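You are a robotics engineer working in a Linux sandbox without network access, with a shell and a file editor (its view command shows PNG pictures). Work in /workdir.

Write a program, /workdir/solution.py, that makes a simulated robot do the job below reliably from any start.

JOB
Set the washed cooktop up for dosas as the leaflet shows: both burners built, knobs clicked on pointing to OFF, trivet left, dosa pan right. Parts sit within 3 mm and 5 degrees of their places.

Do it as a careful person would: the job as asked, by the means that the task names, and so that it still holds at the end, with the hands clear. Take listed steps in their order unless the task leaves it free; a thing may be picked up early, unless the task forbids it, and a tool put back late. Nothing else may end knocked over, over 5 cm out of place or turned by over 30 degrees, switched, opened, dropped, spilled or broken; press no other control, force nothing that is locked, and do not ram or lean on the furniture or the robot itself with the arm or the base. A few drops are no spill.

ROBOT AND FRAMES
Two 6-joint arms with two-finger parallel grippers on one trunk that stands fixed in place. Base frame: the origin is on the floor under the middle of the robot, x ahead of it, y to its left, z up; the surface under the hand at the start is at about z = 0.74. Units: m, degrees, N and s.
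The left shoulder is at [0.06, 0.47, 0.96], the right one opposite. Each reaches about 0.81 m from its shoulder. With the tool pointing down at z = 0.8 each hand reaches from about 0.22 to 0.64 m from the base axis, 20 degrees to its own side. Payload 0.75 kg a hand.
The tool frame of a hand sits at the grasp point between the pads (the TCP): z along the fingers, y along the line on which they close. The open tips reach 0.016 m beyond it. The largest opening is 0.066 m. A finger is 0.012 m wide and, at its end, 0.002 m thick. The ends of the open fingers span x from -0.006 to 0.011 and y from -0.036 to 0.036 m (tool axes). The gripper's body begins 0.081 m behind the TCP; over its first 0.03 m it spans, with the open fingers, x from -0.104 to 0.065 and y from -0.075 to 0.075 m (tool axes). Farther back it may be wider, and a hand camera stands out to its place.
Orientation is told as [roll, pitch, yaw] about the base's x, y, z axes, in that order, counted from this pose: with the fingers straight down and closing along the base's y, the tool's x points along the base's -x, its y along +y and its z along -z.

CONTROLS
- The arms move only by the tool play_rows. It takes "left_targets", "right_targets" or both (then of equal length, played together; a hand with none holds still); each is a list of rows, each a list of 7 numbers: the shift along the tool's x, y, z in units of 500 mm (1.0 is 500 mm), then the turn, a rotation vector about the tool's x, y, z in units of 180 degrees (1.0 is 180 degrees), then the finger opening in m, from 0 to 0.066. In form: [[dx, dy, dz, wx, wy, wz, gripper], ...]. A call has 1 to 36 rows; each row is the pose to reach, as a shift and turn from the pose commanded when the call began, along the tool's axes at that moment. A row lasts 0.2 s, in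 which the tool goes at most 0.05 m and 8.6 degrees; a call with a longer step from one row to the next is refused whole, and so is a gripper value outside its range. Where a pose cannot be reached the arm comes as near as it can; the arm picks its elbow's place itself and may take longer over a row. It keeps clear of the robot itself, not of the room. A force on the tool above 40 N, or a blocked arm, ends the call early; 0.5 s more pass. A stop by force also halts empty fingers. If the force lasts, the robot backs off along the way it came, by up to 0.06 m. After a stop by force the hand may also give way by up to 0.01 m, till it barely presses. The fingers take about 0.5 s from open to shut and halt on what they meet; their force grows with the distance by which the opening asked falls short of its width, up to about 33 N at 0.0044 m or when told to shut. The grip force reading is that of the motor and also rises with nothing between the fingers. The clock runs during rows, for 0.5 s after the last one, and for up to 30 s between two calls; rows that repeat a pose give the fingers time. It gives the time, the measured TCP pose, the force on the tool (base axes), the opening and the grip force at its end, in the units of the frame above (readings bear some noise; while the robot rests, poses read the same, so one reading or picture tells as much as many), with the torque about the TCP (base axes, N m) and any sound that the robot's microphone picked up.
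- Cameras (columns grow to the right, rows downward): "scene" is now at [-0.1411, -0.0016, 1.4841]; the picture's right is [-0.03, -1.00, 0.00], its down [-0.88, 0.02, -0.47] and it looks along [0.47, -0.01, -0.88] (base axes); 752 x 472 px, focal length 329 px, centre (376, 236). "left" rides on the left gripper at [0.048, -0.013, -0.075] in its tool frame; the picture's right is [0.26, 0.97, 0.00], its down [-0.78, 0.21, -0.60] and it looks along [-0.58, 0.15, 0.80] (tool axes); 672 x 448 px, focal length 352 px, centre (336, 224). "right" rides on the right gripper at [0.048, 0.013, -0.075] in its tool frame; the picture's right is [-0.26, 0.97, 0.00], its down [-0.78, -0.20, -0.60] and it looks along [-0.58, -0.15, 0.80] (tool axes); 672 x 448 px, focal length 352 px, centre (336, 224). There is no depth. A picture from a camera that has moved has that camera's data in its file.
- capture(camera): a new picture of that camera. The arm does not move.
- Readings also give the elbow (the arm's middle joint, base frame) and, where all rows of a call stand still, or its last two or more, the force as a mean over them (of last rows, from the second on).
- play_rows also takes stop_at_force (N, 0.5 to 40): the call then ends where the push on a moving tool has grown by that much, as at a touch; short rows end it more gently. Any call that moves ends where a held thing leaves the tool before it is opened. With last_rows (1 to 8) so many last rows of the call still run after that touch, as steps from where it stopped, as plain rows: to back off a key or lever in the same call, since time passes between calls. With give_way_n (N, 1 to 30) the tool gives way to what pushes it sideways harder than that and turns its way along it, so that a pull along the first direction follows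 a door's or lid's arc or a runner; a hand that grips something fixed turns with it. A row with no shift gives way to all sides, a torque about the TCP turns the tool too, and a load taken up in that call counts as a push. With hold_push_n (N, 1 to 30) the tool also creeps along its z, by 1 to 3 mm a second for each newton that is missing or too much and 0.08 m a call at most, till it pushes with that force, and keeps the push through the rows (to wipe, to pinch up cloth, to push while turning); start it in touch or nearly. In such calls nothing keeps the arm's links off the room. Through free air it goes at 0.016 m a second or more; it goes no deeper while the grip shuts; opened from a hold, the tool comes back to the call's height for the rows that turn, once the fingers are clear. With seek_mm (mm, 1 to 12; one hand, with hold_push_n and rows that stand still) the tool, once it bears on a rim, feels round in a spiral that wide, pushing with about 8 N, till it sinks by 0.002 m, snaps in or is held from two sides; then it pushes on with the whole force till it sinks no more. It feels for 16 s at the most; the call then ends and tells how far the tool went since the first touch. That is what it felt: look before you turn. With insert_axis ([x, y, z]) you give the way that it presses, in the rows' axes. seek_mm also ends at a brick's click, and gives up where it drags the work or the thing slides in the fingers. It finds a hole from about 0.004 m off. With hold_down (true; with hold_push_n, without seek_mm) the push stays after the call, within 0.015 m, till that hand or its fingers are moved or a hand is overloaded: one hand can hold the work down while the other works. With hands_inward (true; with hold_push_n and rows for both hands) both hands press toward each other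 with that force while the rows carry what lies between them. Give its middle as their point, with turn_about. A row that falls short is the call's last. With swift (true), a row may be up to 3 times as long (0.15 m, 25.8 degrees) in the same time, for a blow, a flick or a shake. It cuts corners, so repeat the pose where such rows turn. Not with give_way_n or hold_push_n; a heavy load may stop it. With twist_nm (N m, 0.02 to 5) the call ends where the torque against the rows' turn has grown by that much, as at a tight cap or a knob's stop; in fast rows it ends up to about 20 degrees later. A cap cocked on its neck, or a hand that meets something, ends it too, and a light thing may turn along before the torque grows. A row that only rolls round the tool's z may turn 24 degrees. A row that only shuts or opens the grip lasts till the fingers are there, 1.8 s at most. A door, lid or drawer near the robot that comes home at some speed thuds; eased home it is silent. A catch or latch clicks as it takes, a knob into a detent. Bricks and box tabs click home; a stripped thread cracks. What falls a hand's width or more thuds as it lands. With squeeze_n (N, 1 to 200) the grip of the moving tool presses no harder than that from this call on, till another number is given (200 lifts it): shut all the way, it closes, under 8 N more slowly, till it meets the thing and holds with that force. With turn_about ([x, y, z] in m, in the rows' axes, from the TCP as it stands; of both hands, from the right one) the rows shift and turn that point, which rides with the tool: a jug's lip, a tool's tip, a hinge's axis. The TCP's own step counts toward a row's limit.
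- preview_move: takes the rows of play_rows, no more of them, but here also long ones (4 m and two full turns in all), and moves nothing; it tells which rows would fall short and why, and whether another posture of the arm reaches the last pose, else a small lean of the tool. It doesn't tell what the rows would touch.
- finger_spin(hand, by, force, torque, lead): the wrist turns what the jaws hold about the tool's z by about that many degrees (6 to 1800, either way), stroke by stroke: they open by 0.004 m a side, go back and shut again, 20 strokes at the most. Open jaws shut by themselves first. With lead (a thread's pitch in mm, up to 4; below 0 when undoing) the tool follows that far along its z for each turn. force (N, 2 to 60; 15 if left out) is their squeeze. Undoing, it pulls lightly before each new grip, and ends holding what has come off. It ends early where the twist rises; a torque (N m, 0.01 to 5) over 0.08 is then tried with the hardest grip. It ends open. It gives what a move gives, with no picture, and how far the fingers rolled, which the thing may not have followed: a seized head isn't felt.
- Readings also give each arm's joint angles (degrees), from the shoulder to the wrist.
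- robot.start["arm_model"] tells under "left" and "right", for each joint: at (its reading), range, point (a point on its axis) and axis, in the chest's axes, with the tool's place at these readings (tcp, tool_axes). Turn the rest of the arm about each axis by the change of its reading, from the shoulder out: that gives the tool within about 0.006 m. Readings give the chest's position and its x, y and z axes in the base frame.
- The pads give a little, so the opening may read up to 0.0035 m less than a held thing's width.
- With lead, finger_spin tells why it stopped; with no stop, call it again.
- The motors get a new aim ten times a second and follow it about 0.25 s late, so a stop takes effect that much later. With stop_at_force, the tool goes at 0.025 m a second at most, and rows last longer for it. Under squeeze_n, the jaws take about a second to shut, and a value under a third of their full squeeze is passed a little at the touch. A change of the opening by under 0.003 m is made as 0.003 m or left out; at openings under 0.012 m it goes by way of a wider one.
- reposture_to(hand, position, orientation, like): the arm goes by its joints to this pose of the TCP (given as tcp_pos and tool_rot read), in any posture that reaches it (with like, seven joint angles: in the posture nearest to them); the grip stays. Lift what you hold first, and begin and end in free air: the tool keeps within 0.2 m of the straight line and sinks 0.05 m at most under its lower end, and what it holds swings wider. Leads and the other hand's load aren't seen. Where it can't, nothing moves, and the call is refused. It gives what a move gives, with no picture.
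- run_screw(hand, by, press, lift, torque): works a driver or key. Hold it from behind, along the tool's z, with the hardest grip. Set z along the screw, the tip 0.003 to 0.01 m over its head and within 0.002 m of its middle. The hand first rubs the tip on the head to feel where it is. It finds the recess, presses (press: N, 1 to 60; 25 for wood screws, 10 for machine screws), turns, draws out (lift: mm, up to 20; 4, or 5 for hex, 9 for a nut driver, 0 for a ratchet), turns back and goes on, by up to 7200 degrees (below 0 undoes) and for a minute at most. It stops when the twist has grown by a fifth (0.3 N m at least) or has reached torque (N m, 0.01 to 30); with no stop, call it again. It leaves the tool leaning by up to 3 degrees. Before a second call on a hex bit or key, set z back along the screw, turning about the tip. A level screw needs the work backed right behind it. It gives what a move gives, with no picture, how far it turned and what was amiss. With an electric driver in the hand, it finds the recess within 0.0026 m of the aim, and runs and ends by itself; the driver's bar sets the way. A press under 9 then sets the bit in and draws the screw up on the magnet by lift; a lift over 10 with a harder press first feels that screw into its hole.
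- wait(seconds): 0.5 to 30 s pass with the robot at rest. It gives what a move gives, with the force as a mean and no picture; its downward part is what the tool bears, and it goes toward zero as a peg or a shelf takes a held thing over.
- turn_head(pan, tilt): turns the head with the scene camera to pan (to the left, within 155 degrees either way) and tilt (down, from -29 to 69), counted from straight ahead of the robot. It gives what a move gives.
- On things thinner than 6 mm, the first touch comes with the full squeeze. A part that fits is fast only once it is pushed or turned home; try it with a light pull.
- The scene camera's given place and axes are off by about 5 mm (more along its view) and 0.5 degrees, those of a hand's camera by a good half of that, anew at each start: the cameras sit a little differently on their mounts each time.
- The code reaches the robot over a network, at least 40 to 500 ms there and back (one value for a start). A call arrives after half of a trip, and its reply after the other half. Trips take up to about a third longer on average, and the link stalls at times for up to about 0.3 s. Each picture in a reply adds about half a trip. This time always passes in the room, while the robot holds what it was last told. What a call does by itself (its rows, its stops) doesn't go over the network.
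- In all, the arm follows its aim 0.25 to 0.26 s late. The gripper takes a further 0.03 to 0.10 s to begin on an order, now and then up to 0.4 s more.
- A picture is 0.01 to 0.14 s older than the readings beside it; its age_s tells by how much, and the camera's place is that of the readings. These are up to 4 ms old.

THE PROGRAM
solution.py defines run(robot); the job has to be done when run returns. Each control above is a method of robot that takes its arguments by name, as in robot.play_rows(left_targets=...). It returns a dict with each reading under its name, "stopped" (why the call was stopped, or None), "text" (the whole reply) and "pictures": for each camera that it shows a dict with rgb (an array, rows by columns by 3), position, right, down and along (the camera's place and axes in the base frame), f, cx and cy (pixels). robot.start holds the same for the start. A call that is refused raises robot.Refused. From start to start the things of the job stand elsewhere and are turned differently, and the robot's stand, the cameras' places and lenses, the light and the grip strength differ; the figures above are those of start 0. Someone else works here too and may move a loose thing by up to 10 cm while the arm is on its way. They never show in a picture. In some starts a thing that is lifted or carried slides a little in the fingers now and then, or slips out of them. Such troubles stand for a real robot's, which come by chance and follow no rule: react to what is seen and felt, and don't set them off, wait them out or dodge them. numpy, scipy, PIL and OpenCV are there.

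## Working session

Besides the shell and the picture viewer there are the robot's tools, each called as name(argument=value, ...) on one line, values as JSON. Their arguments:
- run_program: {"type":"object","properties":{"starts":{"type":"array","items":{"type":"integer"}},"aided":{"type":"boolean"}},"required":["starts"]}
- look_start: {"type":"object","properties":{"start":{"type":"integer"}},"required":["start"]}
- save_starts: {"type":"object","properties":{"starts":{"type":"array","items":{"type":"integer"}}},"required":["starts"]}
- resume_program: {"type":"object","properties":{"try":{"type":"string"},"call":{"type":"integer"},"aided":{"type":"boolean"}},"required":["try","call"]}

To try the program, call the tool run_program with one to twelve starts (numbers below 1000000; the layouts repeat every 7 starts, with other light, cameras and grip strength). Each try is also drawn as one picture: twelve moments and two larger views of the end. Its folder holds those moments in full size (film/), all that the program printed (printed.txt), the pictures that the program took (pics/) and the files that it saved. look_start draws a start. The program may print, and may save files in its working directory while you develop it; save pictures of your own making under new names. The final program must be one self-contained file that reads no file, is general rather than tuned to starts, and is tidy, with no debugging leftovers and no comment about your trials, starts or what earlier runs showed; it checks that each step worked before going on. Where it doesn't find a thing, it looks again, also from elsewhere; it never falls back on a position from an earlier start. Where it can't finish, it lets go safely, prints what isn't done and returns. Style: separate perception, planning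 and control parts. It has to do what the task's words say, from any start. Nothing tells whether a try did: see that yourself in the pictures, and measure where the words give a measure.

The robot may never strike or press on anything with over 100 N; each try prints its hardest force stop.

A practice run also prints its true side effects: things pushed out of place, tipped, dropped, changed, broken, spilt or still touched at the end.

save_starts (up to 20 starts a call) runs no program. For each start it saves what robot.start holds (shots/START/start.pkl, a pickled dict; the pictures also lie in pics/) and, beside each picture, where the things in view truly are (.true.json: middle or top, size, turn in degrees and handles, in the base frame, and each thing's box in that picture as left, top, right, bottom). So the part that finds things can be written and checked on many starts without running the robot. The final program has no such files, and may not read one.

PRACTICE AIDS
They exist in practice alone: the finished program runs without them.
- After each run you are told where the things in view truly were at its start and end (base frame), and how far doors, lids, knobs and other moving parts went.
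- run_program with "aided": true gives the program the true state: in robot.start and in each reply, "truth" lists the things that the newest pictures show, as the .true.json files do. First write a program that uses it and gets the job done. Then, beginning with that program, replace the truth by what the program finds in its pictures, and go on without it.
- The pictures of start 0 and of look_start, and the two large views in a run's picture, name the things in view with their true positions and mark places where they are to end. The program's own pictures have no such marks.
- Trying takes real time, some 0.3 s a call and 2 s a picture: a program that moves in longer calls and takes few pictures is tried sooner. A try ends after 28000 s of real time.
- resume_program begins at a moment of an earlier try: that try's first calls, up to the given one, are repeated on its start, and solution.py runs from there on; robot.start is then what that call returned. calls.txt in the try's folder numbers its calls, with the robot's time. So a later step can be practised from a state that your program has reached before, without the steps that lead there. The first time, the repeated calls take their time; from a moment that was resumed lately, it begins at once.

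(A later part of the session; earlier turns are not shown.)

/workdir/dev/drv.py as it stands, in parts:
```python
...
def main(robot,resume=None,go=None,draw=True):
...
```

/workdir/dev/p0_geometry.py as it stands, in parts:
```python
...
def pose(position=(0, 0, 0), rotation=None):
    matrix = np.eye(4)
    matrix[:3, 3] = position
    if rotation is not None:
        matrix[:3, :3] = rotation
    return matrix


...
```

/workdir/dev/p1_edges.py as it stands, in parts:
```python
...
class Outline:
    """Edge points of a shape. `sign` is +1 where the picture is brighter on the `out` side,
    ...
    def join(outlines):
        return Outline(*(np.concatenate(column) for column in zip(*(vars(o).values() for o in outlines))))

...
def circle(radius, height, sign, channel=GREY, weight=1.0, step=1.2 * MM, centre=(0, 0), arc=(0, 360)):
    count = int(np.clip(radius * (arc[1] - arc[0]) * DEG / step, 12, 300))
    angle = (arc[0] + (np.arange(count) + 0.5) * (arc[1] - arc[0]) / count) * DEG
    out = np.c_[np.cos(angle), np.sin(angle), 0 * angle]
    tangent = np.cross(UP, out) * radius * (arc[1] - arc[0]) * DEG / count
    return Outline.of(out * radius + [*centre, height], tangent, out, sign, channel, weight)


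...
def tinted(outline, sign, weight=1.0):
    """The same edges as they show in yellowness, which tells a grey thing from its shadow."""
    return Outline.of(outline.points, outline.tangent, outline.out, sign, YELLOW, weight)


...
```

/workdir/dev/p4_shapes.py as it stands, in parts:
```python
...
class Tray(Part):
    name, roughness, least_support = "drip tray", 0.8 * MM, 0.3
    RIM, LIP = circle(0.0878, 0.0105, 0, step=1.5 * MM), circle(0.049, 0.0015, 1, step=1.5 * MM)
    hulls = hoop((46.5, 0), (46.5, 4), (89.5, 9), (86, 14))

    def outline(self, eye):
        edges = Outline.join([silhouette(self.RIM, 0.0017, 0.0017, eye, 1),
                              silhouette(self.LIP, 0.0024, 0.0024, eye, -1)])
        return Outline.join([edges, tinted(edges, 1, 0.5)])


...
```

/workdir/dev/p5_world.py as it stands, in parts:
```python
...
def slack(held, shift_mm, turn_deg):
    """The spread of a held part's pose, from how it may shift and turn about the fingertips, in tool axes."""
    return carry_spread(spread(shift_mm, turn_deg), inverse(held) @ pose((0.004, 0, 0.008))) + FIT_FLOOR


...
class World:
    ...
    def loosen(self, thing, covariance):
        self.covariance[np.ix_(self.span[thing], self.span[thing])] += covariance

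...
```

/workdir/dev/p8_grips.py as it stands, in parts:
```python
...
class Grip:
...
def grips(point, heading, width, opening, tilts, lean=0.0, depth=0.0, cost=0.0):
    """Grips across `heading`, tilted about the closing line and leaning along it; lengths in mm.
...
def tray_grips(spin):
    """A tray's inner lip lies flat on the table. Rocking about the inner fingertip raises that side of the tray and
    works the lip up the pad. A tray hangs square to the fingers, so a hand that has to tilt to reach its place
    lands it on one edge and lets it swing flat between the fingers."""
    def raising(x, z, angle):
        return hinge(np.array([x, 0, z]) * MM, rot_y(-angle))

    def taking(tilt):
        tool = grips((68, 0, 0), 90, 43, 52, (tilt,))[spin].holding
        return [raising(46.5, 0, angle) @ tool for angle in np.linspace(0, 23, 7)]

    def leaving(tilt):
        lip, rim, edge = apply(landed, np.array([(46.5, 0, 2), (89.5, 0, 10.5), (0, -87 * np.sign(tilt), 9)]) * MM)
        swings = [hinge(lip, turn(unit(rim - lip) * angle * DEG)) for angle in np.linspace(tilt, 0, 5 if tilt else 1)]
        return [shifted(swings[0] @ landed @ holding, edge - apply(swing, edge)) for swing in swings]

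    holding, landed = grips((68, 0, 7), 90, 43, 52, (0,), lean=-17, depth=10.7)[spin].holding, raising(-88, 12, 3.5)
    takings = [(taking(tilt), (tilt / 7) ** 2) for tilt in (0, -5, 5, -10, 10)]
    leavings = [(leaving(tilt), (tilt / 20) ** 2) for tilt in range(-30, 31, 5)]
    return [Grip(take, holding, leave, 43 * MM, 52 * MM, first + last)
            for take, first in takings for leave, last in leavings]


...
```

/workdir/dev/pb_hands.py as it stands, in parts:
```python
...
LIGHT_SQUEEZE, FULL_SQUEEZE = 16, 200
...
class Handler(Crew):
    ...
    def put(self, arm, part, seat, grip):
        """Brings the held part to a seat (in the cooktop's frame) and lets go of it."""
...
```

```bash
cd /workdir; cat dev/pa_looks.py dev/pb_hands.py dev/pc_pan.py
```

```text
from p9_arm import *  #dev

# ======================================================================================
# Control 2: looking.
# ======================================================================================


class Crew:
    """Both arms and the cameras, working on one picture of the world."""
    HEAD_TILT = 52
    # Poses over the cooktop for calibrating a hand: x, y toward its own side, z, tilt, spin.
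    CALIBRATION = ((-0.13, 0.165, 0.10, 5, -100), (-0.13, 0.165, 0.10, 5, -15), (-0.15, 0.0, 0.12, 25, 0),
                   (-0.13, 0.165, 0.10, 5, 75), (-0.12, 0.02, 0.13, 32, 155), (-0.02, 0.135, 0.13, 35, 155))
    SURVEY = ((0.3, 0), (0.3, -0.24), (0.3, 0.24), (0.32, -0.48), (0.32, 0.48), (0.63, 0.42), (0.63, -0.42),
              (0.25, 0.1), (0.25, -0.1), (0.55, 0.1), (0.55, -0.2), (0.45, -0.62), (0.45, 0.6))

    def __init__(self, robot, shapes):
        self.link = Link(robot)
        self.world = World(robot.start, shapes)
        self.arms = [Arm(self.link, hand) for hand in self.world.hands.values()]
        self.seated, self.clicked, self.last_seen = set(), set(), {}

    def arm_of(self, hand):
        return next(arm for arm in self.arms if arm.hand is hand)

    def rest_pose(self, arm):
        return pose((0.28, 0.52 * arm.hand.side, 1.08), tool_facing(0, 0, 0))

    def travel(self, arm, target, carried=None, without=(), pace=FAST):
        for other in self.arms:
            if other is not arm:
                self.park(other)
        self.take_route(arm, target, carried, without, pace)

    def take_route(self, arm, target, carried=None, without=(), pace=FAST):
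        legs = route(arm.hand, Relief(self.world, without), arm.tool, target, carried)
        if legs is None:
            raise Setback("there is no clear way")
        arm.follow(legs, pace)

    def park(self, arm):
        if norm(arm.tool[:3, 3] - self.rest_pose(arm)[:3, 3]) > 0.06:
            self.take_route(arm, self.rest_pose(arm))

    def snap(self, arm):
        return self.world.view(self.link.capture(arm.name), arm.hand, arm.gap)

    def overview(self):
        for arm in self.arms:
            self.park(arm)
        return self.world.view(self.link.capture("scene"), self.world.head)

    def find_cooktop(self):
        for arm in self.arms:
            arm.reposture(self.rest_pose(arm))
        for tilt in (self.HEAD_TILT, self.HEAD_TILT - 8, self.HEAD_TILT + 8):
            self.link.call("turn_head", pan=0, tilt=tilt)
            view = self.world.view(self.link.capture("scene"), self.world.head)
            self.world.put(self.world.cooktop, flat_pose(0.61, -0.03, 0.835), spread((40, 40, 3), (0.05, 0.05, 3)))
            if self.world.observe(view, self.world.cooktop):
                return view
        raise Setback("the cooktop is not in sight")

    def calibrate(self, arm):
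        """Finds the camera's seat and the joints' offsets from several looks at the cooktop."""
        hand, pictures = arm.hand, []
        for x, y, z, tilt, spin in self.CALIBRATION:
            point = apply(self.world.cooktop.pose, (x, y * hand.side, z))
            tool = pose(point, tool_facing(heading_to(hand, point), tilt, spin * hand.side))
            if joint_margin(hand.joints_for(tool)) > 0:
                self.travel(arm, tool)
                pictures.append(self.link.capture(arm.name))
        if len(pictures) < 3 or not hand.find_mount(pictures, arm.gap):
            raise Setback("a hand camera can't be calibrated")
        world = self.world
        pictures.sort(key=lambda picture: -world.match(world.view(picture, hand, arm.gap), world.cooktop))
        fits = [world.observe(world.view(picture, hand, arm.gap), world.cooktop, 1.3) for picture in pictures]
        log("calibrated", arm.name, hand.errors[:8], self.world.cooktop.pose[:3, 3] / MM)  #dev
        if sum(fit is not None for fit in fits) < 3:
            raise Setback("an arm can't be calibrated")

    def inspect(self, point, distance=0.32, elevation=80, heading=None):
        """A view of a point through the hand camera that gets there best."""
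        relief = Relief(self.world)
        for arm in sorted(self.arms, key=lambda arm: norm(arm.hand.linkage.shoulder - point)):
            for tool in viewpoints(arm.hand, relief, point, distance, elevation, heading)[:3]:
                if route(arm.hand, relief, arm.tool, tool) is not None:
                    arm.opening = OPEN
                    self.travel(arm, tool)
                    return self.snap(arm)
        raise Setback("a place can't be looked at")

    def spot(self, view, part):
        """Finds a part where it is expected, or close by."""
        if self.world.observe(view, part):
            return True
        wider = slack(part.pose, (6, 2, 5), 7) if part.holder else leeway(part.shape, (9, 9, 1), 1, 7)
        self.world.loosen(part, wider)
        if self.world.observe(view, part, strictness=1.1):
            return True
        self.world.loosen(part, -wider)
        return False

    def review(self, view):
        """Follows the loose parts that lie in plain sight; those that aren't there count as missing."""
        for part in self.world.parts:
            if part.pose is not None and part.holder is None and part not in self.seated:
                if self.world.share_in_sight(view, part) > 0.7 and not self.spot(view, part):
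                    self.miss(part)

    def miss(self, part):
        log("MISSING", part.shape.name, part.pose[:3, 3] / MM)  #dev
        self.last_seen[part], part.pose, part.holder = part.pose[:3, 3], None, None

    def missing(self):
        return [part for part in self.world.parts if part.pose is None]

    def survey(self):
        """Looks for missing parts: where they were last seen, from the head, and then all over the table."""
        for part, point in list(self.last_seen.items()):
            for heading in (None, 90, -90):
                if part.pose is None:
                    point = np.r_[point[:2], floors(self.world, point[None])]
                    discover(self.world, self.inspect(point, elevation=80 if heading is None else 65, heading=heading), point)
        self.last_seen.clear()
        if self.missing():
            discover(self.world, self.overview())
        for x, y in self.SURVEY:
            if self.missing():
                view = self.inspect(np.array([x, y, self.world.table_height]))
                self.review(view)
                discover(self.world, view)
from pa_looks import *  #dev

# ======================================================================================
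# Control 3: taking a part and putting it down with one hand.
# ======================================================================================

HOVER = {Cup: 0.037, Tray: 0.012, Crown: 0.015, Knob: 0.022, Support: 0.014, Trivet: 0.012}
WEIGHT = {Cup: 1.0, Tray: 0.5, Crown: 1.0, Knob: 0.2, Support: 2.3, Trivet: 1.5}
LIGHT_SQUEEZE, FULL_SQUEEZE = 16, 200
ROCKING_PUSH, KNOB_PUSHES = 9, (16, 23, 28, 33)


class Handler(Crew):
    def confirm(self, arm, part, either_way=False):
        """Makes sure that the part lies where it was thought to and, if asked, the same way round."""
        view, shape = self.snap(arm), part.shape
        if not self.spot(view, part):
            self.miss(part)
            raise Setback(f"the {shape.name} is not where it was")
        if either_way and shape.period:
            found = sight(view, shape, part.pose, self.world.mask_for(view, part))
            if abs(wrap(yaw_of(found.pose) - yaw_of(part.pose), shape.period)) > 10:
                self.world.put(part, found.pose, leeway(shape, (4, 4, 1), 0.5, 4))
                self.spot(view, part)
                raise Setback(f"the {shape.name} is turned another way")

    def approach(self, arm, part, grip):
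        """Comes to a stop just short of the grip, looking at the part on the way."""
        def stance(back):
            return backed(part.pose @ grip.taking[0], back)

        relief = Relief(self.world, [part])
        backs = [back for back in (FAR, 0.08) if joint_margin(arm.hand.joints_for(stance(back))) > 0
                 and all(room(relief, stance(share * back), OPEN) > 0.005 for share in (1, 0.7))]
        arm.opening = OPEN if backs else grip.opening
        for back in backs[:1]:
            self.travel(arm, stance(back))
            self.confirm(arm, part, either_way=True)
            arm.opening = grip.opening
            arm.glide(stance(NEAR), CARRY)
        if not backs:
            self.travel(arm, stance(NEAR))
        self.confirm(arm, part, either_way=not backs)
        if np.isinf(stance_cost(arm.hand, Relief(self.world, [part]), part.pose @ grip.taking, grip.opening)):
            raise Setback("there is no room for the grip")
        arm.settle(stance(NEAR), FINGERTIP, tolerance=1.5 * MM)

    def reach_in(self, arm, tool):
        arm.glide(shifted(tool, -1.5 * MM * UP), SLOW, free=False)
        log("at grip", difference(tool, arm.tool) / U6, "dz", (arm.tool - tool)[2, 3] / MM)  #dev
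        if difference(tool, arm.tool)[2] < -4.5 * MM:
            raise Setback("the fingers have met something")

    def holds(self, arm, grip):
        return arm.opening == 0 and abs(arm.gap - grip.width) < min(6 * MM, 0.5 * grip.width)

    def check_hold(self, arm, grip):
        if not self.holds(arm, grip):
            raise Setback("the grip doesn't hold")

    def rock(self, arm, part, grip):
        """Grips lightly with the fingertips pressed on the table, and rocks through the grip's poses."""
        self.reach_in(arm, part.pose @ grip.taking[0])
        arm.load = -ROCKING_PUSH
        arm.glide(shifted(part.pose @ grip.taking[0], -2 * MM * UP), CREEP, free=False)
        arm.set_opening(0, rows=6, squeeze_n=LIGHT_SQUEEZE)
        log("rock from", difference(part.pose @ grip.taking[0], arm.tool) / U6, arm.gap / MM)  #dev
        self.check_hold(arm, grip)
        start = shifted(arm.tool, -MM * UP) @ inverse(grip.taking[0])
        arm.follow([leg_through(arm.hand, start @ grip.taking)], 1.5 * CREEP, free=False)
        log("rocked", difference(part.pose @ grip.taking[-1], arm.tool) / U6, arm.gap / MM)  #dev

    def take(self, arm, part, grip):
        world = self.world
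        self.approach(arm, part, grip)
        log_truth(self, part, "before")  #dev
        if len(grip.taking) > 1:
            self.rock(arm, part, grip)
            held = inverse(grip.holding)
        else:
            self.reach_in(arm, part.pose @ grip.holding)
            held = inverse(arm.tool) @ part.pose
        arm.set_opening(0, rows=4, squeeze_n=FULL_SQUEEZE)
        log("gap", arm.gap / MM, self.link.readings[arm.name + "_gripper_force"])  #dev
        self.check_hold(arm, grip)
        outline = apply(part.pose, part.shape.skin) + 0.012 * UP
        world.put(part, held, slack(held, (1.5, 1.5, 2), (3, 4, 4)), arm.hand)
        arm.load = WEIGHT[type(part.shape)]
        aside = way_out(Relief(world), np.vstack([outline, apply(arm.tool, BODY) + 0.012 * UP]))
        log("aside", aside / MM)  #dev
        steps = [0 * UP, 0.012 * UP, aside + 0.014 * UP, aside + 0.04 * UP]
        arm.follow([leg_through(arm.hand, [shifted(arm.tool, step) for step in steps])], SLOW)
        self.check_hold(arm, grip)
        self.spot(self.snap(arm), part)
        log("gap", arm.gap / MM, "in hand", difference(inverse(grip.holding), part.pose) / U6, self.link.readings[arm.name + "_contact_force"])  #dev
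        log_truth(self, part, "lifted")  #dev

    def look(self, arm, part):
        view = self.snap(arm)
        self.world.observe(view, self.world.cooktop)
        return self.spot(view, part)

    def put(self, arm, part, seat, grip):
        """Brings the held part to a seat (in the cooktop's frame) and lets go of it."""
        world, kind = self.world, type(part.shape)
        touching = seat @ grip.leaving[0] @ inverse(grip.holding)

        def stance(height):
            return shifted(world.cooktop.pose @ touching, height * UP) @ inverse(part.pose)

        self.travel(arm, stance(HOVER[kind] + 0.02), carried=part, pace=CARRY)
        world.loosen(part, slack(part.pose, 1, (1, 3, 1)))
        self.look(arm, part)
        log("gap", arm.gap / MM, "in hand", difference(inverse(grip.holding), part.pose) / U6, self.link.readings[arm.name + "_contact_force"])  #dev
        arm.glide(stance(HOVER[kind]), SLOW)
        world.loosen(part, slack(part.pose, 0.5, 0.5))
        self.look(arm, part)
        self.check_hold(arm, grip)
        arm.settle(stance(HOVER[kind]), part.pose[:3, 3])
        log_truth(self, part, "hover")  #dev
        landing = stance(-2 * MM) @ inverse(grip.leaving[0]) @ grip.leaving
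        arm.follow([leg_through(arm.hand, [arm.tool, *landing])], SLOW if kind is Cup else CREEP, free=False)
        log("down", (arm.tool @ part.pose - landing[-1] @ part.pose)[:3, 3] / MM - 2 * UP, difference(landing[-1], arm.tool)[3:] / DEG, self.link.readings[arm.name + "_contact_force"])  #dev
        if (arm.tool @ part.pose - landing[-1] @ part.pose)[2, 3] > 9 * MM:
            raise Setback(f"the {part.shape.name} doesn't go down")
        self.snap(arm); log_truth(self, part, "down")  #dev
        if kind is Knob and abs(seat[0, 3] - Cooktop.DIAL_X) < MM:
            self.click(arm, part)
        self.let_go(arm, part, seat, grip)

    def click(self, arm, knob):
        """Pushes a knob down, harder each time, until it is heard to snap on."""
        self.link.sounds, tool = "", arm.tool
        for push in KNOB_PUSHES:
            arm.load = -push
            arm.glide(shifted(tool, -MM * UP), CREEP, free=False)
            self.link.call("wait", seconds=0.5)
            log("press", push, (arm.tool - tool)[:3, 3] / MM, self.link.readings[arm.name + "_contact_force"], self.link.sounds)  #dev
            if "snap" in self.link.sounds or "click" in self.link.sounds:
                self.clicked.add(knob)
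                return

    def let_go(self, arm, part, seat, grip):
        arm.load = 0.0
        arm.glide(arm.tool, CREEP, free=False)
        self.expect_at(part, seat)
        arm.set_opening(grip.opening, rows=4, squeeze_n=FULL_SQUEEZE)
        arm.glide(backed(arm.tool, NEAR), SLOW)

    def expect_at(self, part, seat):
        self.world.put(part, self.world.cooktop.pose @ seat, leeway(part.shape, (3, 3, 0.6), 0.6, 3))

    def adjust(self, arm, part, seat, grip):
        """Shifts and turns a part that lies a little off its seat, without lifting it."""
        grip = replace(grip, taking=grip.leaving[-1:])
        self.approach(arm, part, grip)
        self.reach_in(arm, part.pose @ grip.taking[0])
        arm.set_opening(0, rows=6, squeeze_n=FULL_SQUEEZE if type(part.shape) is Knob else LIGHT_SQUEEZE)
        self.check_hold(arm, grip)
        self.world.put(part, inverse(arm.tool) @ part.pose, leeway(part.shape, 2, 1, 2), arm.hand)
        self.look(arm, part)
        miss = self.world.cooktop.pose @ seat @ inverse(arm.tool @ part.pose)
        middle = apply(self.world.cooktop.pose, seat[:3, 3])
        shift = (middle - apply(arm.tool, part.pose[:3, 3])) * [1, 1, 0]
        target = hinge(middle, rot_z(yaw_of(miss) if part.shape.period else 0)) @ shifted(arm.tool, shift)
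        arm.settle(target, part.pose[:3, 3], tolerance=0.8 * MM)
        if type(part.shape) is Knob and part not in self.clicked:
            self.click(arm, part)
        self.let_go(arm, part, seat, grip)

    def back_off(self, arm):
        """Opens the hand, after lowering what it still holds onto whatever is under it, and draws it back."""
        for part in self.world.parts:
            if part.holder is arm.hand:
                if arm.gap > 2 * MM:
                    drop = Relief(self.world).above(apply(arm.tool @ part.pose, part.shape.skin), 0).min()
                    arm.glide(shifted(arm.tool, -max(drop, 0) * UP), SLOW, free=False)
                part.pose = arm.tool @ part.pose
                self.miss(part)
        arm.load, arm.bias = 0.0, np.zeros(6)
        if arm.opening == 0:
            arm.set_opening(arm.gap + 0.012, squeeze_n=FULL_SQUEEZE)
        if Relief(self.world).above(apply(arm.tool, FINGERTIP), 0.02) < 0.02:
            arm.glide(backed(arm.tool, 0.03), SLOW)
from pb_hands import *  #dev

# ======================================================================================
# Control 4: moving the pan.
# ======================================================================================


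class PanHandler(Handler):
    pass
```

```bash
cd /workdir; cat dev/pd_job.py dev/drv.py dev/devlog.py dev/e4.py dev/lg
```

```text
from pc_pan import *  #dev

# ======================================================================================
# The job.
# ======================================================================================


@dataclass(eq=False)
class Place:
    """Where the leaflet wants a part: on which side (1 is left), and its pose in the cooktop's frame."""
    kind: type
    side: int
    x: float
    z: float
    yaw: float
    part: Thing = None

    @property
    def seat(self):
        return flat_pose(self.x, self.side * Cooktop.BURNER_Y, self.z, self.yaw)

    @property
    def name(self):
        return ("left " if self.side > 0 else "right ") + self.kind.name


def leaflet():
    """The places in the leaflet's order."""
    steps = ((Cup, (1, -1), 0, -0.071, 0), (Tray, (1, -1), 0, -0.012, 0), (Crown, (1, -1), 0, -0.005, 0),
             (Knob, (1, -1), Cooktop.DIAL_X, 0.002, 0), (Support, (-1, 1), 0, 0, 45),
             (Trivet, (1,), 0, 0.026, -90), (Pan, (-1,), 0, 0.0308, -65))
    return [Place(kind, side, x, z, yaw) for kind, sides, x, z, yaw in steps for side in sides]


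class Cook(PanHandler):
    TRIES = 9
    STOPOVER_X = -0.148

    def __init__(self, robot):
        self.places = leaflet()
        super().__init__(robot, [place.kind() for place in sorted(self.places, key=lambda place: -place.kind().radius)])

    def misfit(self, place):
        """How far the part is from its place, as a share of what the job allows."""
        miss, period = inverse(self.world.cooktop.pose @ place.seat) @ place.part.pose, place.kind.period
        yaw = wrap(yaw_of(miss), period) if period else 0
        log("MISFIT", place.name, miss[:3, 3] / MM, "lean", lean_of(miss), "yaw", yaw)  #dev
        log_truth(self, place.part, "left")  #dev
        return max(norm(miss[:3, 3]) / (3 * MM), lean_of(miss) / 5, abs(yaw) / 5)

    def choose(self, place):
        """The free part of the right kind that lies farthest to the place's side."""
        free = [part for part in self.world.parts if type(part.shape) is place.kind and part not in self.seated]
        if any(part.pose is None for part in free):
            self.survey()
        free = [part for part in free if part.pose is not None]
        if not free:
            raise Setback(f"no {place.kind.name} is to be found")
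        near = [part for part in free if norm((part.pose - self.world.cooktop.pose @ place.seat)[:2, 3]) < 0.03]
        return near[0] if near else max(free, key=lambda part: place.side * part.pose[1, 3])

    def verify(self, arm, part):
        """Looks at a part that has just been let go, from close by and from farther back."""
        seen = self.look(arm, part)
        arm.opening = OPEN
        back = backed(arm.tool, FAR - NEAR)
        arm.glide(back if joint_margin(arm.hand.joints_for(back)) > 0 else shifted(arm.tool, 0.04 * UP), CARRY)
        if not (self.look(arm, part) or seen):
            self.miss(part)
            raise Setback(f"the {part.shape.name} is not where it was put")

    def bring(self, place):
        """Makes one move that brings the part to its place, or nearer to it."""
        part, cooktop = place.part, self.world.cooktop.pose
        period, goal = part.shape.period, cooktop @ place.seat
        stopovers = [cooktop @ flat_pose(self.STOPOVER_X, 0, 0, yaw) for yaw in range(0, period or 1, max(15, period // 12))]
        in_place = norm((part.pose - goal)[:3, 3]) < 0.008 and place.kind in (Tray, Knob)
        move = plan_adjustment(self.world, part, goal) if in_place else plan_move(self.world, part, goal, stopovers)
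        if move is None:
            raise Setback(f"no grip on the {part.shape.name} is in reach")
        arm, seat = self.arm_of(move.hand), inverse(cooktop) @ move.goal
        log("=====", place.name, arm.name, "adjust" if in_place else "", "tilt", 180 - lean_of(move.grip.taking[0]), 180 - lean_of(move.grip.leaving[0]), "w", move.grip.width / MM, "cost", move.cost, "goal", seat[:3, 3] / MM, yaw_of(seat))  #dev
        if in_place:
            self.adjust(arm, part, seat, move.grip)
        else:
            self.take(arm, part, move.grip)
            self.deliver(arm, part, seat, move.grip)
        self.verify(arm, part)

    def deliver(self, arm, part, seat, grip):
        """Puts the held part on its seat, trying again while the hand still has it."""
        for _ in range(3):
            try:
                return self.put(arm, part, seat, grip)
            except Setback as setback:
                log("SETBACK in put", setback, arm.gap / MM)  #dev
                if part.holder is None:
                    raise
                self.link.call("wait", seconds=0.5)
                if not self.holds(arm, grip):
                    if norm((arm.tool @ part.pose - self.world.cooktop.pose @ seat)[:3, 3]) > 0.03:
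                        raise
                    return self.let_go(arm, part, seat, grip)
                arm.load = WEIGHT[type(part.shape)]
                arm.glide(shifted(arm.tool, 0.02 * UP), SLOW)
                self.world.loosen(part, slack(part.pose, 2, 4))
        raise Setback(f"the {part.shape.name} doesn't go onto its place")

    def fill(self, place):
        """Works on a place until its part is seen to sit there; tells whether it does."""
        corrections = 0
        for _ in range(self.TRIES):
            try:
                place.part = self.choose(place)
                self.bring(place)
                misfit = self.misfit(place)
                corrections += misfit < 3
                if misfit < 0.55 + 0.08 * corrections and (place.kind is not Knob or place.part in self.clicked):
                    self.seated.add(place.part)
                    return True
            except Setback as setback:
                log("SETBACK", setback)  #dev
                for arm in self.arms:
                    self.back_off(arm)
        return False

    def set_up(self):
        self.find_cooktop()
        for arm in self.arms:
            self.calibrate(arm)
        self.survey()

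    def work(self):
        for place in self.places:
            checkpoint(self)  #dev
            if place.kind is Pan and not hasattr(self, "move_pan"): break  #dev
            if place.part not in self.seated and not self.fill(place):
                break
        for arm in self.arms:
            self.park(arm)
from pd_job import *
import devlog,pickle,traceback
def main(robot,resume=None,go=None,draw=True):
    devlog.S.update(f=open('log.txt','w'),keep=True,draw=draw); pickle.dump(robot.start,open('start.pkl','wb'))
    try:
        if resume: c=devlog.resumed(robot,*resume)
        else: c=Cook(robot); c.set_up(); log('cooktop',c.world.cooktop.pose[:3,3]/MM,yaw_of(c.world.cooktop.pose))
        (go or Cook.work)(c)
    except Exception: print(traceback.format_exc()[-300:]); log(traceback.format_exc())
    log_save()
import numpy as np, pickle, time, cv2, os
np.set_printoptions(suppress=True,linewidth=220,precision=2)
U6=np.r_[[.001]*3,[np.pi/180]*3]
S=dict(f=None,calls=[],n=0,t=0,fits=0,draw=False,stdout=False,keep=False,start=None)
def fmt(a): return '%.3g'%a if isinstance(a,(float,np.floating)) and abs(a)<100 else '%.0f'%a if isinstance(a,(float,np.floating)) else str(a)
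def log(*a):
    s='[%d %.0fs] '%(S['n'],S['t'])+' '.join(map(fmt,a))
    if S['stdout']: print(s)
    if S['f']: S['f'].write(s+'\n'); S['f'].flush()
def log_call(name,k,r):
    S['n']+=1; S['t']=r.get('time_s',S['t'])
    if S['keep']: S['calls'].append((name,k,r))
    if 'truth' in r: S['truth']=r['truth']
    if r.get('stopped'): log('STOP',name,r['stopped'])
    for l in r.get('text','').split('\n'):
        if any(w in l.lower() for w in ('sound','heard','click','thud','short','microph')): log('  >',l[:200])
def log_save():
    if S['keep']: pickle.dump(S['calls'],open('log.pkl','wb'))
def log_fit(world,view,thing,expected,fit,mask,good):
    from p0_geometry import difference
    log('  fit',view.camera.name,thing.shape.name,'held' if thing.holder else '','OK' if good else 'BAD','sup',fit.support,'len',round(fit.length),'sur',fit.surprise,difference(expected,fit.pose)/U6,'sd',np.sqrt(np.diag(fit.covariance))/U6)
    if S['draw']:
        from viz import overlay
        t0=time.process_time()
        os.makedirs('fits',exist_ok=True); a=overlay(view.picture,[(thing.shape,fit.pose,mask)],1.5)
        cv2.imwrite('fits/%03d_%s%s.jpg'%(S['n'],thing.shape.name.replace(' ','_'),'' if good else '_BAD'),a[:,:,::-1])
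NAMES={'Cup':'burner cup','Tray':'washed drip tray','Crown':'brass burner crown','Support':'washed pan support','Trivet':'washed trivet','Pan':'washed dosa pan','Knob':'cooktop knob'}
def log_truth(crew,part,label):
    if 'truth' not in S: return
    from p0_geometry import apply,yaw_of,lean_of,wrap
    P=part.pose
    if part.holder is not None: P=[a for a in crew.arms if a.hand is part.holder][0].tool@P
    kind=type(part.shape).__name__; c=apply(P,(0,0,part.shape.height/2))
    T=[t for t in S['truth'] if t['name']==NAMES[kind]]
    if not T: return log('TRUTH',label,'not in view')
    t=min(T,key=lambda t:np.linalg.norm(c-t['centre'])); yaw=t['yaw']+(90 if kind=='Knob' else 0)
    if 'off' in S and part.holder is not None:
        from p0_geometry import inverse
        T=inverse(P@inverse(part.pose)); log('INHAND',label,'true',apply(T,np.array(t['centre'])+S['off'])*1000,'est',apply(T,c)*1000)
    if label=='before': S['off']=c-t['centre']
    log('TRUTH',label,kind,np.array(t['centre'])*1000,'z',np.array(t['foot_top_z'])*1000,'yaw',yaw,'tilt',t['tilt'],'| est-true',(c-t['centre'])*1000,'dyaw',wrap(yaw_of(P)-yaw,part.shape.period) if part.shape.period else 0,'lean',lean_of(P))

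def checkpoint(crew):
    if not S['keep']: return
    r=crew.link.robot; crew.link.robot=None; rd=crew.link.readings; crew.link.readings={k:v for k,v in rd.items() if k!='pictures'}
    pickle.dump((S['n'],crew),open('state_%03d.pkl'%S['n'],'wb')); crew.link.robot=r; crew.link.readings=rd; log('CHECKPOINT',S['n'])
def resumed(robot,run,n):
    import glob
    S['n'],crew=pickle.load(open(glob.glob('/workdir/runs/'+run+'*')[0]+'/state_%03d.pkl'%n,'rb')); crew.link.robot=robot; return crew
from drv import *
def go(c):
    W=c.world; T=sorted([p for p in W.parts if type(p.shape) is Tray],key=lambda p:p.pose[1,3])
    G=GRIPS[Tray]; pick=lambda spin,k:G[spin*65+k*13+6]
    for arm,part,todo in ((c.arms[1],T[0],[(0,0),(1,0),(0,1),(1,1),(0,2),(1,2),(0,0),(1,0)]),):
        for spin,k in todo:
            g=pick(spin,k); cost,a=Stances(Relief(W,[part]),part.shape,part.pose).best(arm.hand,g,True)
            log('===== trial',spin,(0,-5,5,-10,10)[k],cost,a)
            g=g.turned(a); seat=inverse(W.cooktop.pose)@part.pose
            try: c.take(arm,part,g); c.put(arm,part,seat,g); c.verify(arm,part); log('moved',difference(W.cooktop.pose@seat,part.pose)/U6)
            except Setback as e: log('SETBACK',e); c.back_off(arm); c.survey()
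#!/bin/bash
# lg RUN [tail-count] [grep -v extra]
grep -v "short\|  fit \|settle\|sighting\|found \|mount\|^ \|Traceback" /workdir/runs/$1*/log.txt | tail -${2:-40} | cut -c1-${3:-200}
```

```bash
cd /workdir; python3 - <<'E'
import re
def sub(f,a,b,n=1):
    s=open(f).read(); assert s.count(a)>=1,(f,a); open(f,'w').write(s.replace(a,b) if n==0 else s.replace(a,b,n))
sub('dev/p4_shapes.py','circle(0.049, 0.0015, 1, step=1.5 * MM)','circle(0.049, 0.0015, 0, step=1.5 * MM)')
sub('dev/p4_shapes.py','return Outline.join([edges, tinted(edges, 1, 0.5)])','return Outline.join([edges, tinted(edges, 0, 0.5)])')
sub('dev/p8_grips.py','''    holding, landed = grips((68, 0, 7), 90, 43, 52, (0,), lean=-17, depth=10.7)[spin].holding, raising(-88, 12, 3.5)
''','''    holding = grips((66.5, 0, 7), 90, 43, 52, (0,), lean=-17, depth=11.2)[spin].holding @ pose((1.5 * MM, 0, 0))
    landed = raising(-88, 12, 3.5)
''')
sub('dev/pb_hands.py','''        world.put(part, held, slack(held, (1.5, 1.5, 2), (3, 4, 4)), arm.hand)
''','''        world.put(part, held, slack(held, *PLAY.get(type(part.shape), USUAL_PLAY)), arm.hand)
''')
sub('dev/pb_hands.py','''LIGHT_SQUEEZE, FULL''','''USUAL_PLAY, PLAY = ((1.5, 1.5, 2), (3, 4, 4)), {Tray: ((1.5, 0.5, 1.2), (1.2, 3, 3))}  # of a part in a grip
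LIGHT_SQUEEZE, FULL''')
sub('dev/pb_hands.py','''        world.loosen(part, slack(part.pose, 1, (1, 3, 1)))
''','''        world.loosen(part, slack(part.pose, (1, 0.3, 0.7), (0.7, 3, 1)))
''')
sub('dev/pb_hands.py','''        world.loosen(part, slack(part.pose, 0.5, 0.5))
''','''        world.loosen(part, slack(part.pose, 0.3, 0.3))
''')
E
cat > solution.py <<'E'
import sys; sys.path.insert(0,'/workdir/dev')
from drv import *
def run(robot): main(robot)
E
grep -n "def overlay" -A25 dev/viz.py | head -40
```

```text
3:def overlay(pic,items,scale=2,crop=None,gamma=0.7,showmask=True):
4-    "items: (shape,pose,mask)"
5-    a=np.uint8(255*(pic.rgb/255.)**gamma); a=cv2.resize(a,None,fx=scale,fy=scale,interpolation=cv2.INTER_CUBIC); allp=[]
6-    for shape,P,mask in items:
7-        m=pic.blocked if mask is None else mask
8-        if showmask:
9-            for c in cv2.findContours(m,cv2.RETR_LIST,cv2.CHAIN_APPROX_NONE)[0]: cv2.polylines(a,[np.int32((c+.5)*scale)],True,(0,120,255),1)
10-        t=Trace(pic,shape.outline(inverse(P)[:3,3]),P,mask)
11-        if len(t.pixels)==0: continue
12-        off,cl=nearest_edges(pic,t,1.5); allp.append(t.pixels)
13-        for p,o,c in zip(t.pixels,off,cl):
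14-            q=(p+.5)*scale-.5; cv2.circle(a,(int(round(q[0]*8)),int(round(q[1]*8))),6,(0,255,0) if abs(o)<1 and c>.3 else (255,0,0),-1,shift=3)
15-    if crop and allp:
16-        p=np.vstack(allp); c=(p.min(0)+p.max(0))/2; x0=int(np.clip(c[0]-crop[0]/2,0,pic.width-crop[0])*scale); y0=int(np.clip(c[1]-crop[1]/2,0,pic.height-crop[1])*scale)
17-        a=a[y0:y0+int(crop[1]*scale),x0:x0+int(crop[0]*scale)]
18-    return a
19-def bundle(obs,make,par,free,iters=6,reach=(4,3,2.5,2,1.5,1.5),verbose=True):
20-    "obs: dicts pic,pose,expected,cov,mask,(arg). make(par,obs)->shape with a point count independent of par. Refines par and poses."
21-    par=dict(par)
22-    for it,rc in enumerate(reach):
23-        Hs=np.eye(len(free))*1e4; gs=np.zeros(len(free)); sup=[]
24-        for o in obs:
25-            sh=make(par,o); f=refine(o['pic'],sh,o['pose'],o['expected'],o['cov'],o.get('mask'),[rc,rc]); o['pose']=f.pose; o['fit']=f; sup.append(f.support)
26-            eye=inverse(f.pose)[:3,3]; t=Trace(o['pic'],sh.outline(eye),f.pose,o.get('mask'))
27-            if len(t.pixels)<8: continue
28-            off,cl=nearest_edges(o['pic'],t,rc); w=t.weight*cl/(1+(off/(0.5*rc))**2)**2/0.75**2; J=[]
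```

run_program(starts=[1], aided=true)

```text
start 1: the program ran to its end; ended at 550 s after 238 calls; force stops 0; side effects: none; picture: runs/035_start1/film.png
truly, at the start (base frame, m): burner cup middle [0.344, 0.085, 0.776], turned -83.0 degrees; washed drip tray middle [0.289, 0.223, 0.747], turned -90.0 degrees; brass burner crown middle [0.353, -0.101, 0.748], turned -107.0 degrees; washed pan support middle [0.608, 0.325, 0.755], turned -50.0 degrees; burner cup middle [0.347, -0.003, 0.776], turned -85.0 degrees; washed drip tray middle [0.308, -0.495, 0.747], turned -98.0 degrees; brass burner crown middle [0.241, -0.068, 0.748], turned -107.0 degrees; washed pan support middle [0.329, 0.466, 0.755], turned -42.0 degrees; washed trivet middle [0.339, -0.311, 0.745], turned -91.0 degrees; washed dosa pan middle [0.62, -0.458, 0.753], turned -3.0 degrees; cooktop knob middle [0.235, 0.076, 0.756], turned -50.0 degrees; cooktop knob middle [0.351, -0.191, 0.756], turned -138.0 degrees
truly, at the end (base frame, m): burner cup middle [0.585, 0.084, 0.8], turned -114.0 degrees; washed drip tray middle [0.585, 0.085, 0.83], turned -97.0 degrees; brass burner crown middle [0.353, -0.101, 0.748], turned -107.0 degrees; washed pan support middle [0.608, 0.325, 0.755], turned -50.0 degrees; burner cup middle [0.585, -0.186, 0.8], turned -75.0 degrees; washed drip tray middle [0.596, -0.175, 0.833], turned 80.0 degrees; brass burner crown middle [0.241, -0.068, 0.748], turned -107.0 degrees; washed pan support middle [0.329, 0.466, 0.755], turned -42.0 degrees; washed trivet middle [0.339, -0.311, 0.745], turned -91.0 degrees; washed dosa pan middle [0.62, -0.458, 0.753], turned -3.0 degrees; cooktop knob middle [0.235, 0.076, 0.756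], turned -50.0 degrees; cooktop knob middle [0.351, -0.191, 0.756], turned -138.0 degrees
```

```bash
cd /workdir; dev/lg 035 200 190 | sed -n '1,140p'
```

```text
[16 32s] calibrated left [ 0.44  0.26 -0.43 -1.63 -0.56  0.23  0.09  0.03] [588.32 -49.3  834.84]
[29 68s] calibrated right [-0.72 -0.04  0.17  0.71  1.02 -4.36  0.07  0.09] [583.31 -52.82 835.19]
[31 78s] cooktop [582.98 -52.87 835.17] -0.286
[31 78s] CHECKPOINT 31
[31 78s] ===== left burner cup left  tilt 25 25 w 57.4 cost 2.12 goal [ -0. 135. -71.] -30
[35 103s] TRUTH before Cup [344.  85. 776.] z [740. 813.] yaw -83 tilt 0 | est-true [-2.   -1.07  2.42] dyaw 0 lean 0.16
[36 106s] at grip [ 2.44  0.73  1.75 -0.15  0.27  0.22] dz -2.62
[37 108s] gap 56.9 27.7
[37 108s] aside [-5.  0.  0.]
[39 111s] gap 56.9 in hand [ 1.76 -0.53  2.39 -0.3  -0.34  0.17] [2.0, -1.7, -3.6]
[39 111s] INHAND lifted true [ 9.19  1.25 21.24] est [ 9.68 -0.07 21.49]
[39 111s] TRUTH lifted Cup [340.  87. 813.] z [777. 850.] yaw -83 tilt 0 | est-true [-2.56 -2.32  1.98] dyaw 0 lean 0.107
[41 118s] gap 56.9 in hand [ 1.82 -0.14  2.28 -0.04 -0.5   0.09] [0.9, -1.2, -3.1]
[45 124s] INHAND hover true [10.09  0.11 19.87] est [ 9.95  0.09 21.38]
[45 124s] TRUTH hover Cup [585.  84. 836.] z [799. 872.] yaw -114 tilt 0 | est-true [-1.44 -1.56  1.1 ] dyaw 0 lean 0.701
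[46 127s] down [ 1.39 -0.13  1.06] [ 0.07 -0.13 -0.24] [0.4, -0.5, 0.7]
[47 127s] INHAND down true [10.51 -0.39 19.67] est [ 9.95  0.09 21.38]
[47 127s] TRUTH down Cup [585.  84. 801.] z [764. 838.] yaw -114 tilt 1 | est-true [-0.75 -1.5   1.1 ] dyaw 0 lean 0.202
[53 137s] MISFIT left burner cup [-0.58 -0.29  1.43] lean 0.0897 yaw 0
[53 137s] TRUTH left Cup [585.  84. 800.] z [764. 837.] yaw -114 tilt 0 | est-true [-2.71 -1.88  2.31] dyaw 0 lean 0.0882
[53 137s] CHECKPOINT 53
[53 137s] ===== right burner cup right  tilt 10 10 w 57.4 cost 0.88 goal [  -0. -135.  -71.] 10
[58 152s] TRUTH before Cup [347.  -3. 776.] z [740. 813.] yaw -85 tilt 0 | est-true [-3.25 -0.73  2.58] dyaw 0 lean 0.125
[59 156s] at grip [ 0.5  -0.19  2.16  0.07  0.06  0.  ] dz -2.04
[60 157s] gap 57 27.2
[60 157s] aside [-5.  0.  0.]
[62 160s] gap 57 in hand [ 1.14 -0.11  1.62 -0.1   0.07  0.02] [2.0, 2.4, -3.8]
[62 160s] INHAND lifted true [-0.18 -0.24 22.16] est [ 2.39  0.05 23.08]
[62 160s] TRUTH lifted Cup [343.  -4. 814.] z [778. 851.] yaw -85 tilt 0 | est-true [-0.57 -1.02  2.13] dyaw 0 lean 0.15
[64 167s] gap 57 in hand [ 1.5  -0.11  2.02 -0.06 -0.13  0.01] [-0.9, -0.2, -2.3]
[66 170s] INHAND hover true [ 0.94 -2.08 20.68] est [ 2.66  0.05 22.7 ]
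[66 170s] TRUTH hover Cup [ 582. -185.  835.] z [798. 872.] yaw -75 tilt 1 | est-true [-0.89 -2.47  0.87] dyaw 0 lean 0.33
[67 173s] down [2.78 0.6  1.15] [ 0.01  0.23 -0.13] [5.7, 2.5, 0.0]
[68 173s] INHAND down true [ 1.15 -1.29 20.52] est [ 2.66  0.05 22.7 ]
[68 173s] TRUTH down Cup [ 585. -185.  801.] z [764. 837.] yaw -75 tilt 0 | est-true [-1.18 -1.72  0.7 ] dyaw 0 lean 0.184
[74 182s] MISFIT right burner cup [-0.6  -0.15  1.06] lean 0.108 yaw 0
[74 182s] TRUTH left Cup [ 585. -185.  800.] z [764. 837.] yaw -75 tilt 0 | est-true [-4.31 -2.32  1.75] dyaw 0 lean 0.125
[74 182s] CHECKPOINT 74
[74 182s] ===== left drip tray left  tilt 5 36.1 w 43 cost 5.78 goal [  0. 135. -12.] -10
[81 202s] TRUTH before Tray [289. 223. 747.] z [740. 754.] yaw -90 tilt 0 | est-true [-0.36 -1.31 -0.92] dyaw 0 lean 0.782
[82 205s] at grip [-0.99 -0.27 -0.8   0.01 -0.05  0.31] dz 0.883
[84 209s] rock from [-1.04 -4.51 -0.64  0.24  0.05  0.61] 41.3
[85 215s] rocked [-0.6  -3.11 -3.21  0.64 -0.05 -0.94] 42.6
[86 216s] gap 42.3 26.6
[86 216s] aside [-3.47 19.7   0.  ]
[88 220s] gap 42.3 in hand [ 0.08 -0.35  0.98  4.57  2.43  0.52] [2.0, -2.5, 0.7]
[88 220s] INHAND lifted true [  2.71 -65.67 -14.06] est [  1.72 -63.44 -15.58]
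[88 220s] TRUTH lifted Tray [279. 234. 795.] z [774. 816.] yaw -88 tilt 6 | est-true [ 1.27 -1.28  1.45] dyaw 0 lean 6.53
[90 226s] gap 42.3 in hand [ 0.11 -0.49  1.48  4.57  2.74  0.6 ] [6.8, -3.9, -1.1]
[94 233s] INHAND hover true [  3.51 -64.39 -14.5 ] est [  1.65 -63.35 -16.1 ]
[94 233s] TRUTH hover Tray [568.  90. 888.] z [820. 957.] yaw -110 tilt 29 | est-true [ 0.03 -1.75  1.68] dyaw 0 lean 29.3
[95 238s] down [ 0.57 -0.08  2.28] [-0.3  -0.44 -0.14] [7.6, -4.3, -0.9]
[96 238s] INHAND down true [ -6.67 -63.68 -16.26] est [  1.65 -63.35 -16.1 ]
[96 238s] TRUTH down Tray [584.  79. 842.] z [818. 865.] yaw -98 tilt 7 | est-true [-1.2   5.49 -5.64] dyaw 0 lean 29.9
[102 248s] MISFIT left drip tray [ 2.49 -4.17  0.82] lean 0.08 yaw 0
[102 248s] TRUTH left Tray [586.  82. 830.] z [823. 837.] yaw -99 tilt 0 | est-true [-0.66 -4.41  0.99] dyaw 0 lean 0.0841
[102 248s] ===== left drip tray left adjust tilt 0 32.2 w 43 cost 3.36 goal [  0. 135. -12.] 0
[108 260s] at grip [-0.45  0.69 -0.2  -0.07  0.18  0.28] dz 0.12
[119 278s] MISFIT left drip tray [ 0.13 -0.45  1.19] lean 0.175 yaw 0
[119 278s] TRUTH left Tray [585.  85. 830.] z [823. 837.] yaw -97 tilt 0 | est-true [-1.93 -3.74  1.51] dyaw 0 lean 0.121
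[119 278s] CHECKPOINT 119
[119 278s] ===== right drip tray right  tilt 0 22.8 w 43 cost 1.44 goal [  -0. -135.  -12.] 160
[126 295s] TRUTH before Tray [ 308. -495.  747.] z [740. 754.] yaw -98 tilt 0 | est-true [-5.06 -2.17  0.47] dyaw 0 lean 0.511
[127 298s] at grip [ 1.11 -0.86 -0.99  0.13  0.04 -0.06] dz 0.981
[129 302s] rock from [ 1.06 -0.99 -0.89  0.13  0.14 -0.06] 40.9
[130 308s] rocked [ 0.65 -1.17 -1.04 -0.2  -0.01  1.01] 42.2
[131 309s] gap 42 26.9
[131 309s] aside [0. 0. 0.]
[133 312s] gap 42 in hand [ 0.76  0.69  1.98 -0.46  2.01 -0.79] [2.5, 1.6, -1.4]
[133 312s] INHAND lifted true [  1.45  63.34 -15.05] est [  1.5   63.35 -16.64]
[133 312s] TRUTH lifted Tray [ 313. -490.  795.] z [775. 814.] yaw -101 tilt 6 | est-true [-5.34 -1.61  1.93] dyaw 0 lean 5.52
[136 322s] gap 41.3 in hand [ 0.66  0.73  2.03 -1.41  3.25 -0.9 ] [-10.3, -5.9, -3.0]
[138 325s] INHAND hover true [ -0.81  63.66 -13.45] est [  1.48  63.52 -16.71]
[138 325s] TRUTH hover Tray [ 584. -189.  859.] z [829. 888.] yaw 58 tilt 12 | est-true [-3.17 -3.24  3.81] dyaw 0 lean 10.8
[139 329s] down [ 0.4  -0.39  1.9 ] [-0.16  0.11 -0.24] [-3.9, -3.0, -0.1]
[140 329s] INHAND down true [  1.6   63.75 -18.06] est [  1.48  63.52 -16.71]
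[140 329s] TRUTH down Tray [ 583. -187.  838.] z [822. 855.] yaw 60 tilt 5 | est-true [-5.03 -1.5  -0.73] dyaw 0 lean 10.4
[146 338s] MISFIT right drip tray [-1.99  1.38  0.52] lean 0.696 yaw 0
[146 338s] TRUTH left Tray [ 584. -184.  830.] z [823. 837.] yaw 60 tilt 0 | est-true [-5.07 -2.73  0.65] dyaw 0 lean 0.646
[146 338s] ===== right drip tray right adjust tilt 0 22.8 w 43 cost 1 goal [   0. -135.  -12.] 0
[152 349s] at grip [-0.67  0.4   0.78 -0.04 -0.35  0.08] dz -0.976
[164 369s] MISFIT right drip tray [-1.95  0.87  0.1 ] lean 0.413 yaw 0
[164 369s] TRUTH left Tray [ 584. -185.  830.] z [823. 837.] yaw 60 tilt 0 | est-true [-5.02 -2.24  0.32] dyaw 0 lean 0.368
[164 369s] ===== right drip tray right adjust tilt 0 22.8 w 43 cost 1 goal [   0. -135.  -12.] 0
[169 378s] at grip [ 2.32 -0.3  -0.25  0.16  0.38 -0.1 ] dz 0.736
[172 383s] STOP play_rows stopped in row 5 (right hand): the held thing left the tool; the commanded pose is now the measured one
[172 383s] SETBACK stopped in row 5 (right hand): the held thing left the tool; the commanded pose is now the measured one
[172 383s] MISSING drip tray [ 584.47 -190.97  829.21]
[184 424s] ===== right drip tray right  tilt 5 22.8 w 43 cost 3.1 goal [   0. -135.  -12.] 60
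[188 436s] SETBACK there is no room for the grip
[188 436s] ===== right drip tray right adjust tilt 0 22.8 w 43 cost 0.695 goal [   0. -135.  -12.] 0
[197 454s] at grip [2.14 0.67 1.59 0.24 0.43 0.24] dz -1.31
[198 458s] SETBACK the grip doesn't hold
[200 462s] ===== right drip tray right adjust tilt 0 22.8 w 43 cost 0.691 goal [  -0. -135.  -12.] 0
[209 480s] at grip [ 0.97 -0.01 -1.42  0.11 -0.15  0.04] dz 1.48
[214 491s] SETBACK the hand is blocked
[215 493s] MISSING drip tray [ 581.44 -180.4   833.77]
[220 507s] ===== right drip tray right  tilt 10 22.8 w 43 cost 4.85 goal [  -0. -135.  -12.] 160
[224 518s] SETBACK there is no room for the grip
[224 518s] ===== right drip tray right  tilt 10 22.8 w 43 cost 4.84 goal [   0. -135.  -12.] -160
[229 527s] TRUTH before Tray [ 596. -175.  833.] z [813. 853.] yaw 80 tilt 6 | est-true [-1.3  -1.62  2.25] dyaw 0 lean 1.14
[230 530s] at grip [-5.25 -1.43 -5.48  0.14 -1.02 -0.01] dz 6.37
[230 530s] SETBACK the fingers have met something
[231 533s] ===== right drip tray right  tilt 10 22.8 w 43 cost 4.67 goal [   0. -135.  -12.] -160
[235 539s] TRUTH before Tray [ 596. -175.  833.] z [813. 853.] yaw 80 tilt 6 | est-true [-1.29 -1.59  2.13] dyaw 0 lean 1.29
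[236 542s] at grip [-5.38 -0.95 -5.78  0.07 -0.95  0.02] dz 6.71
[236 542s] SETBACK the fingers have met something
```

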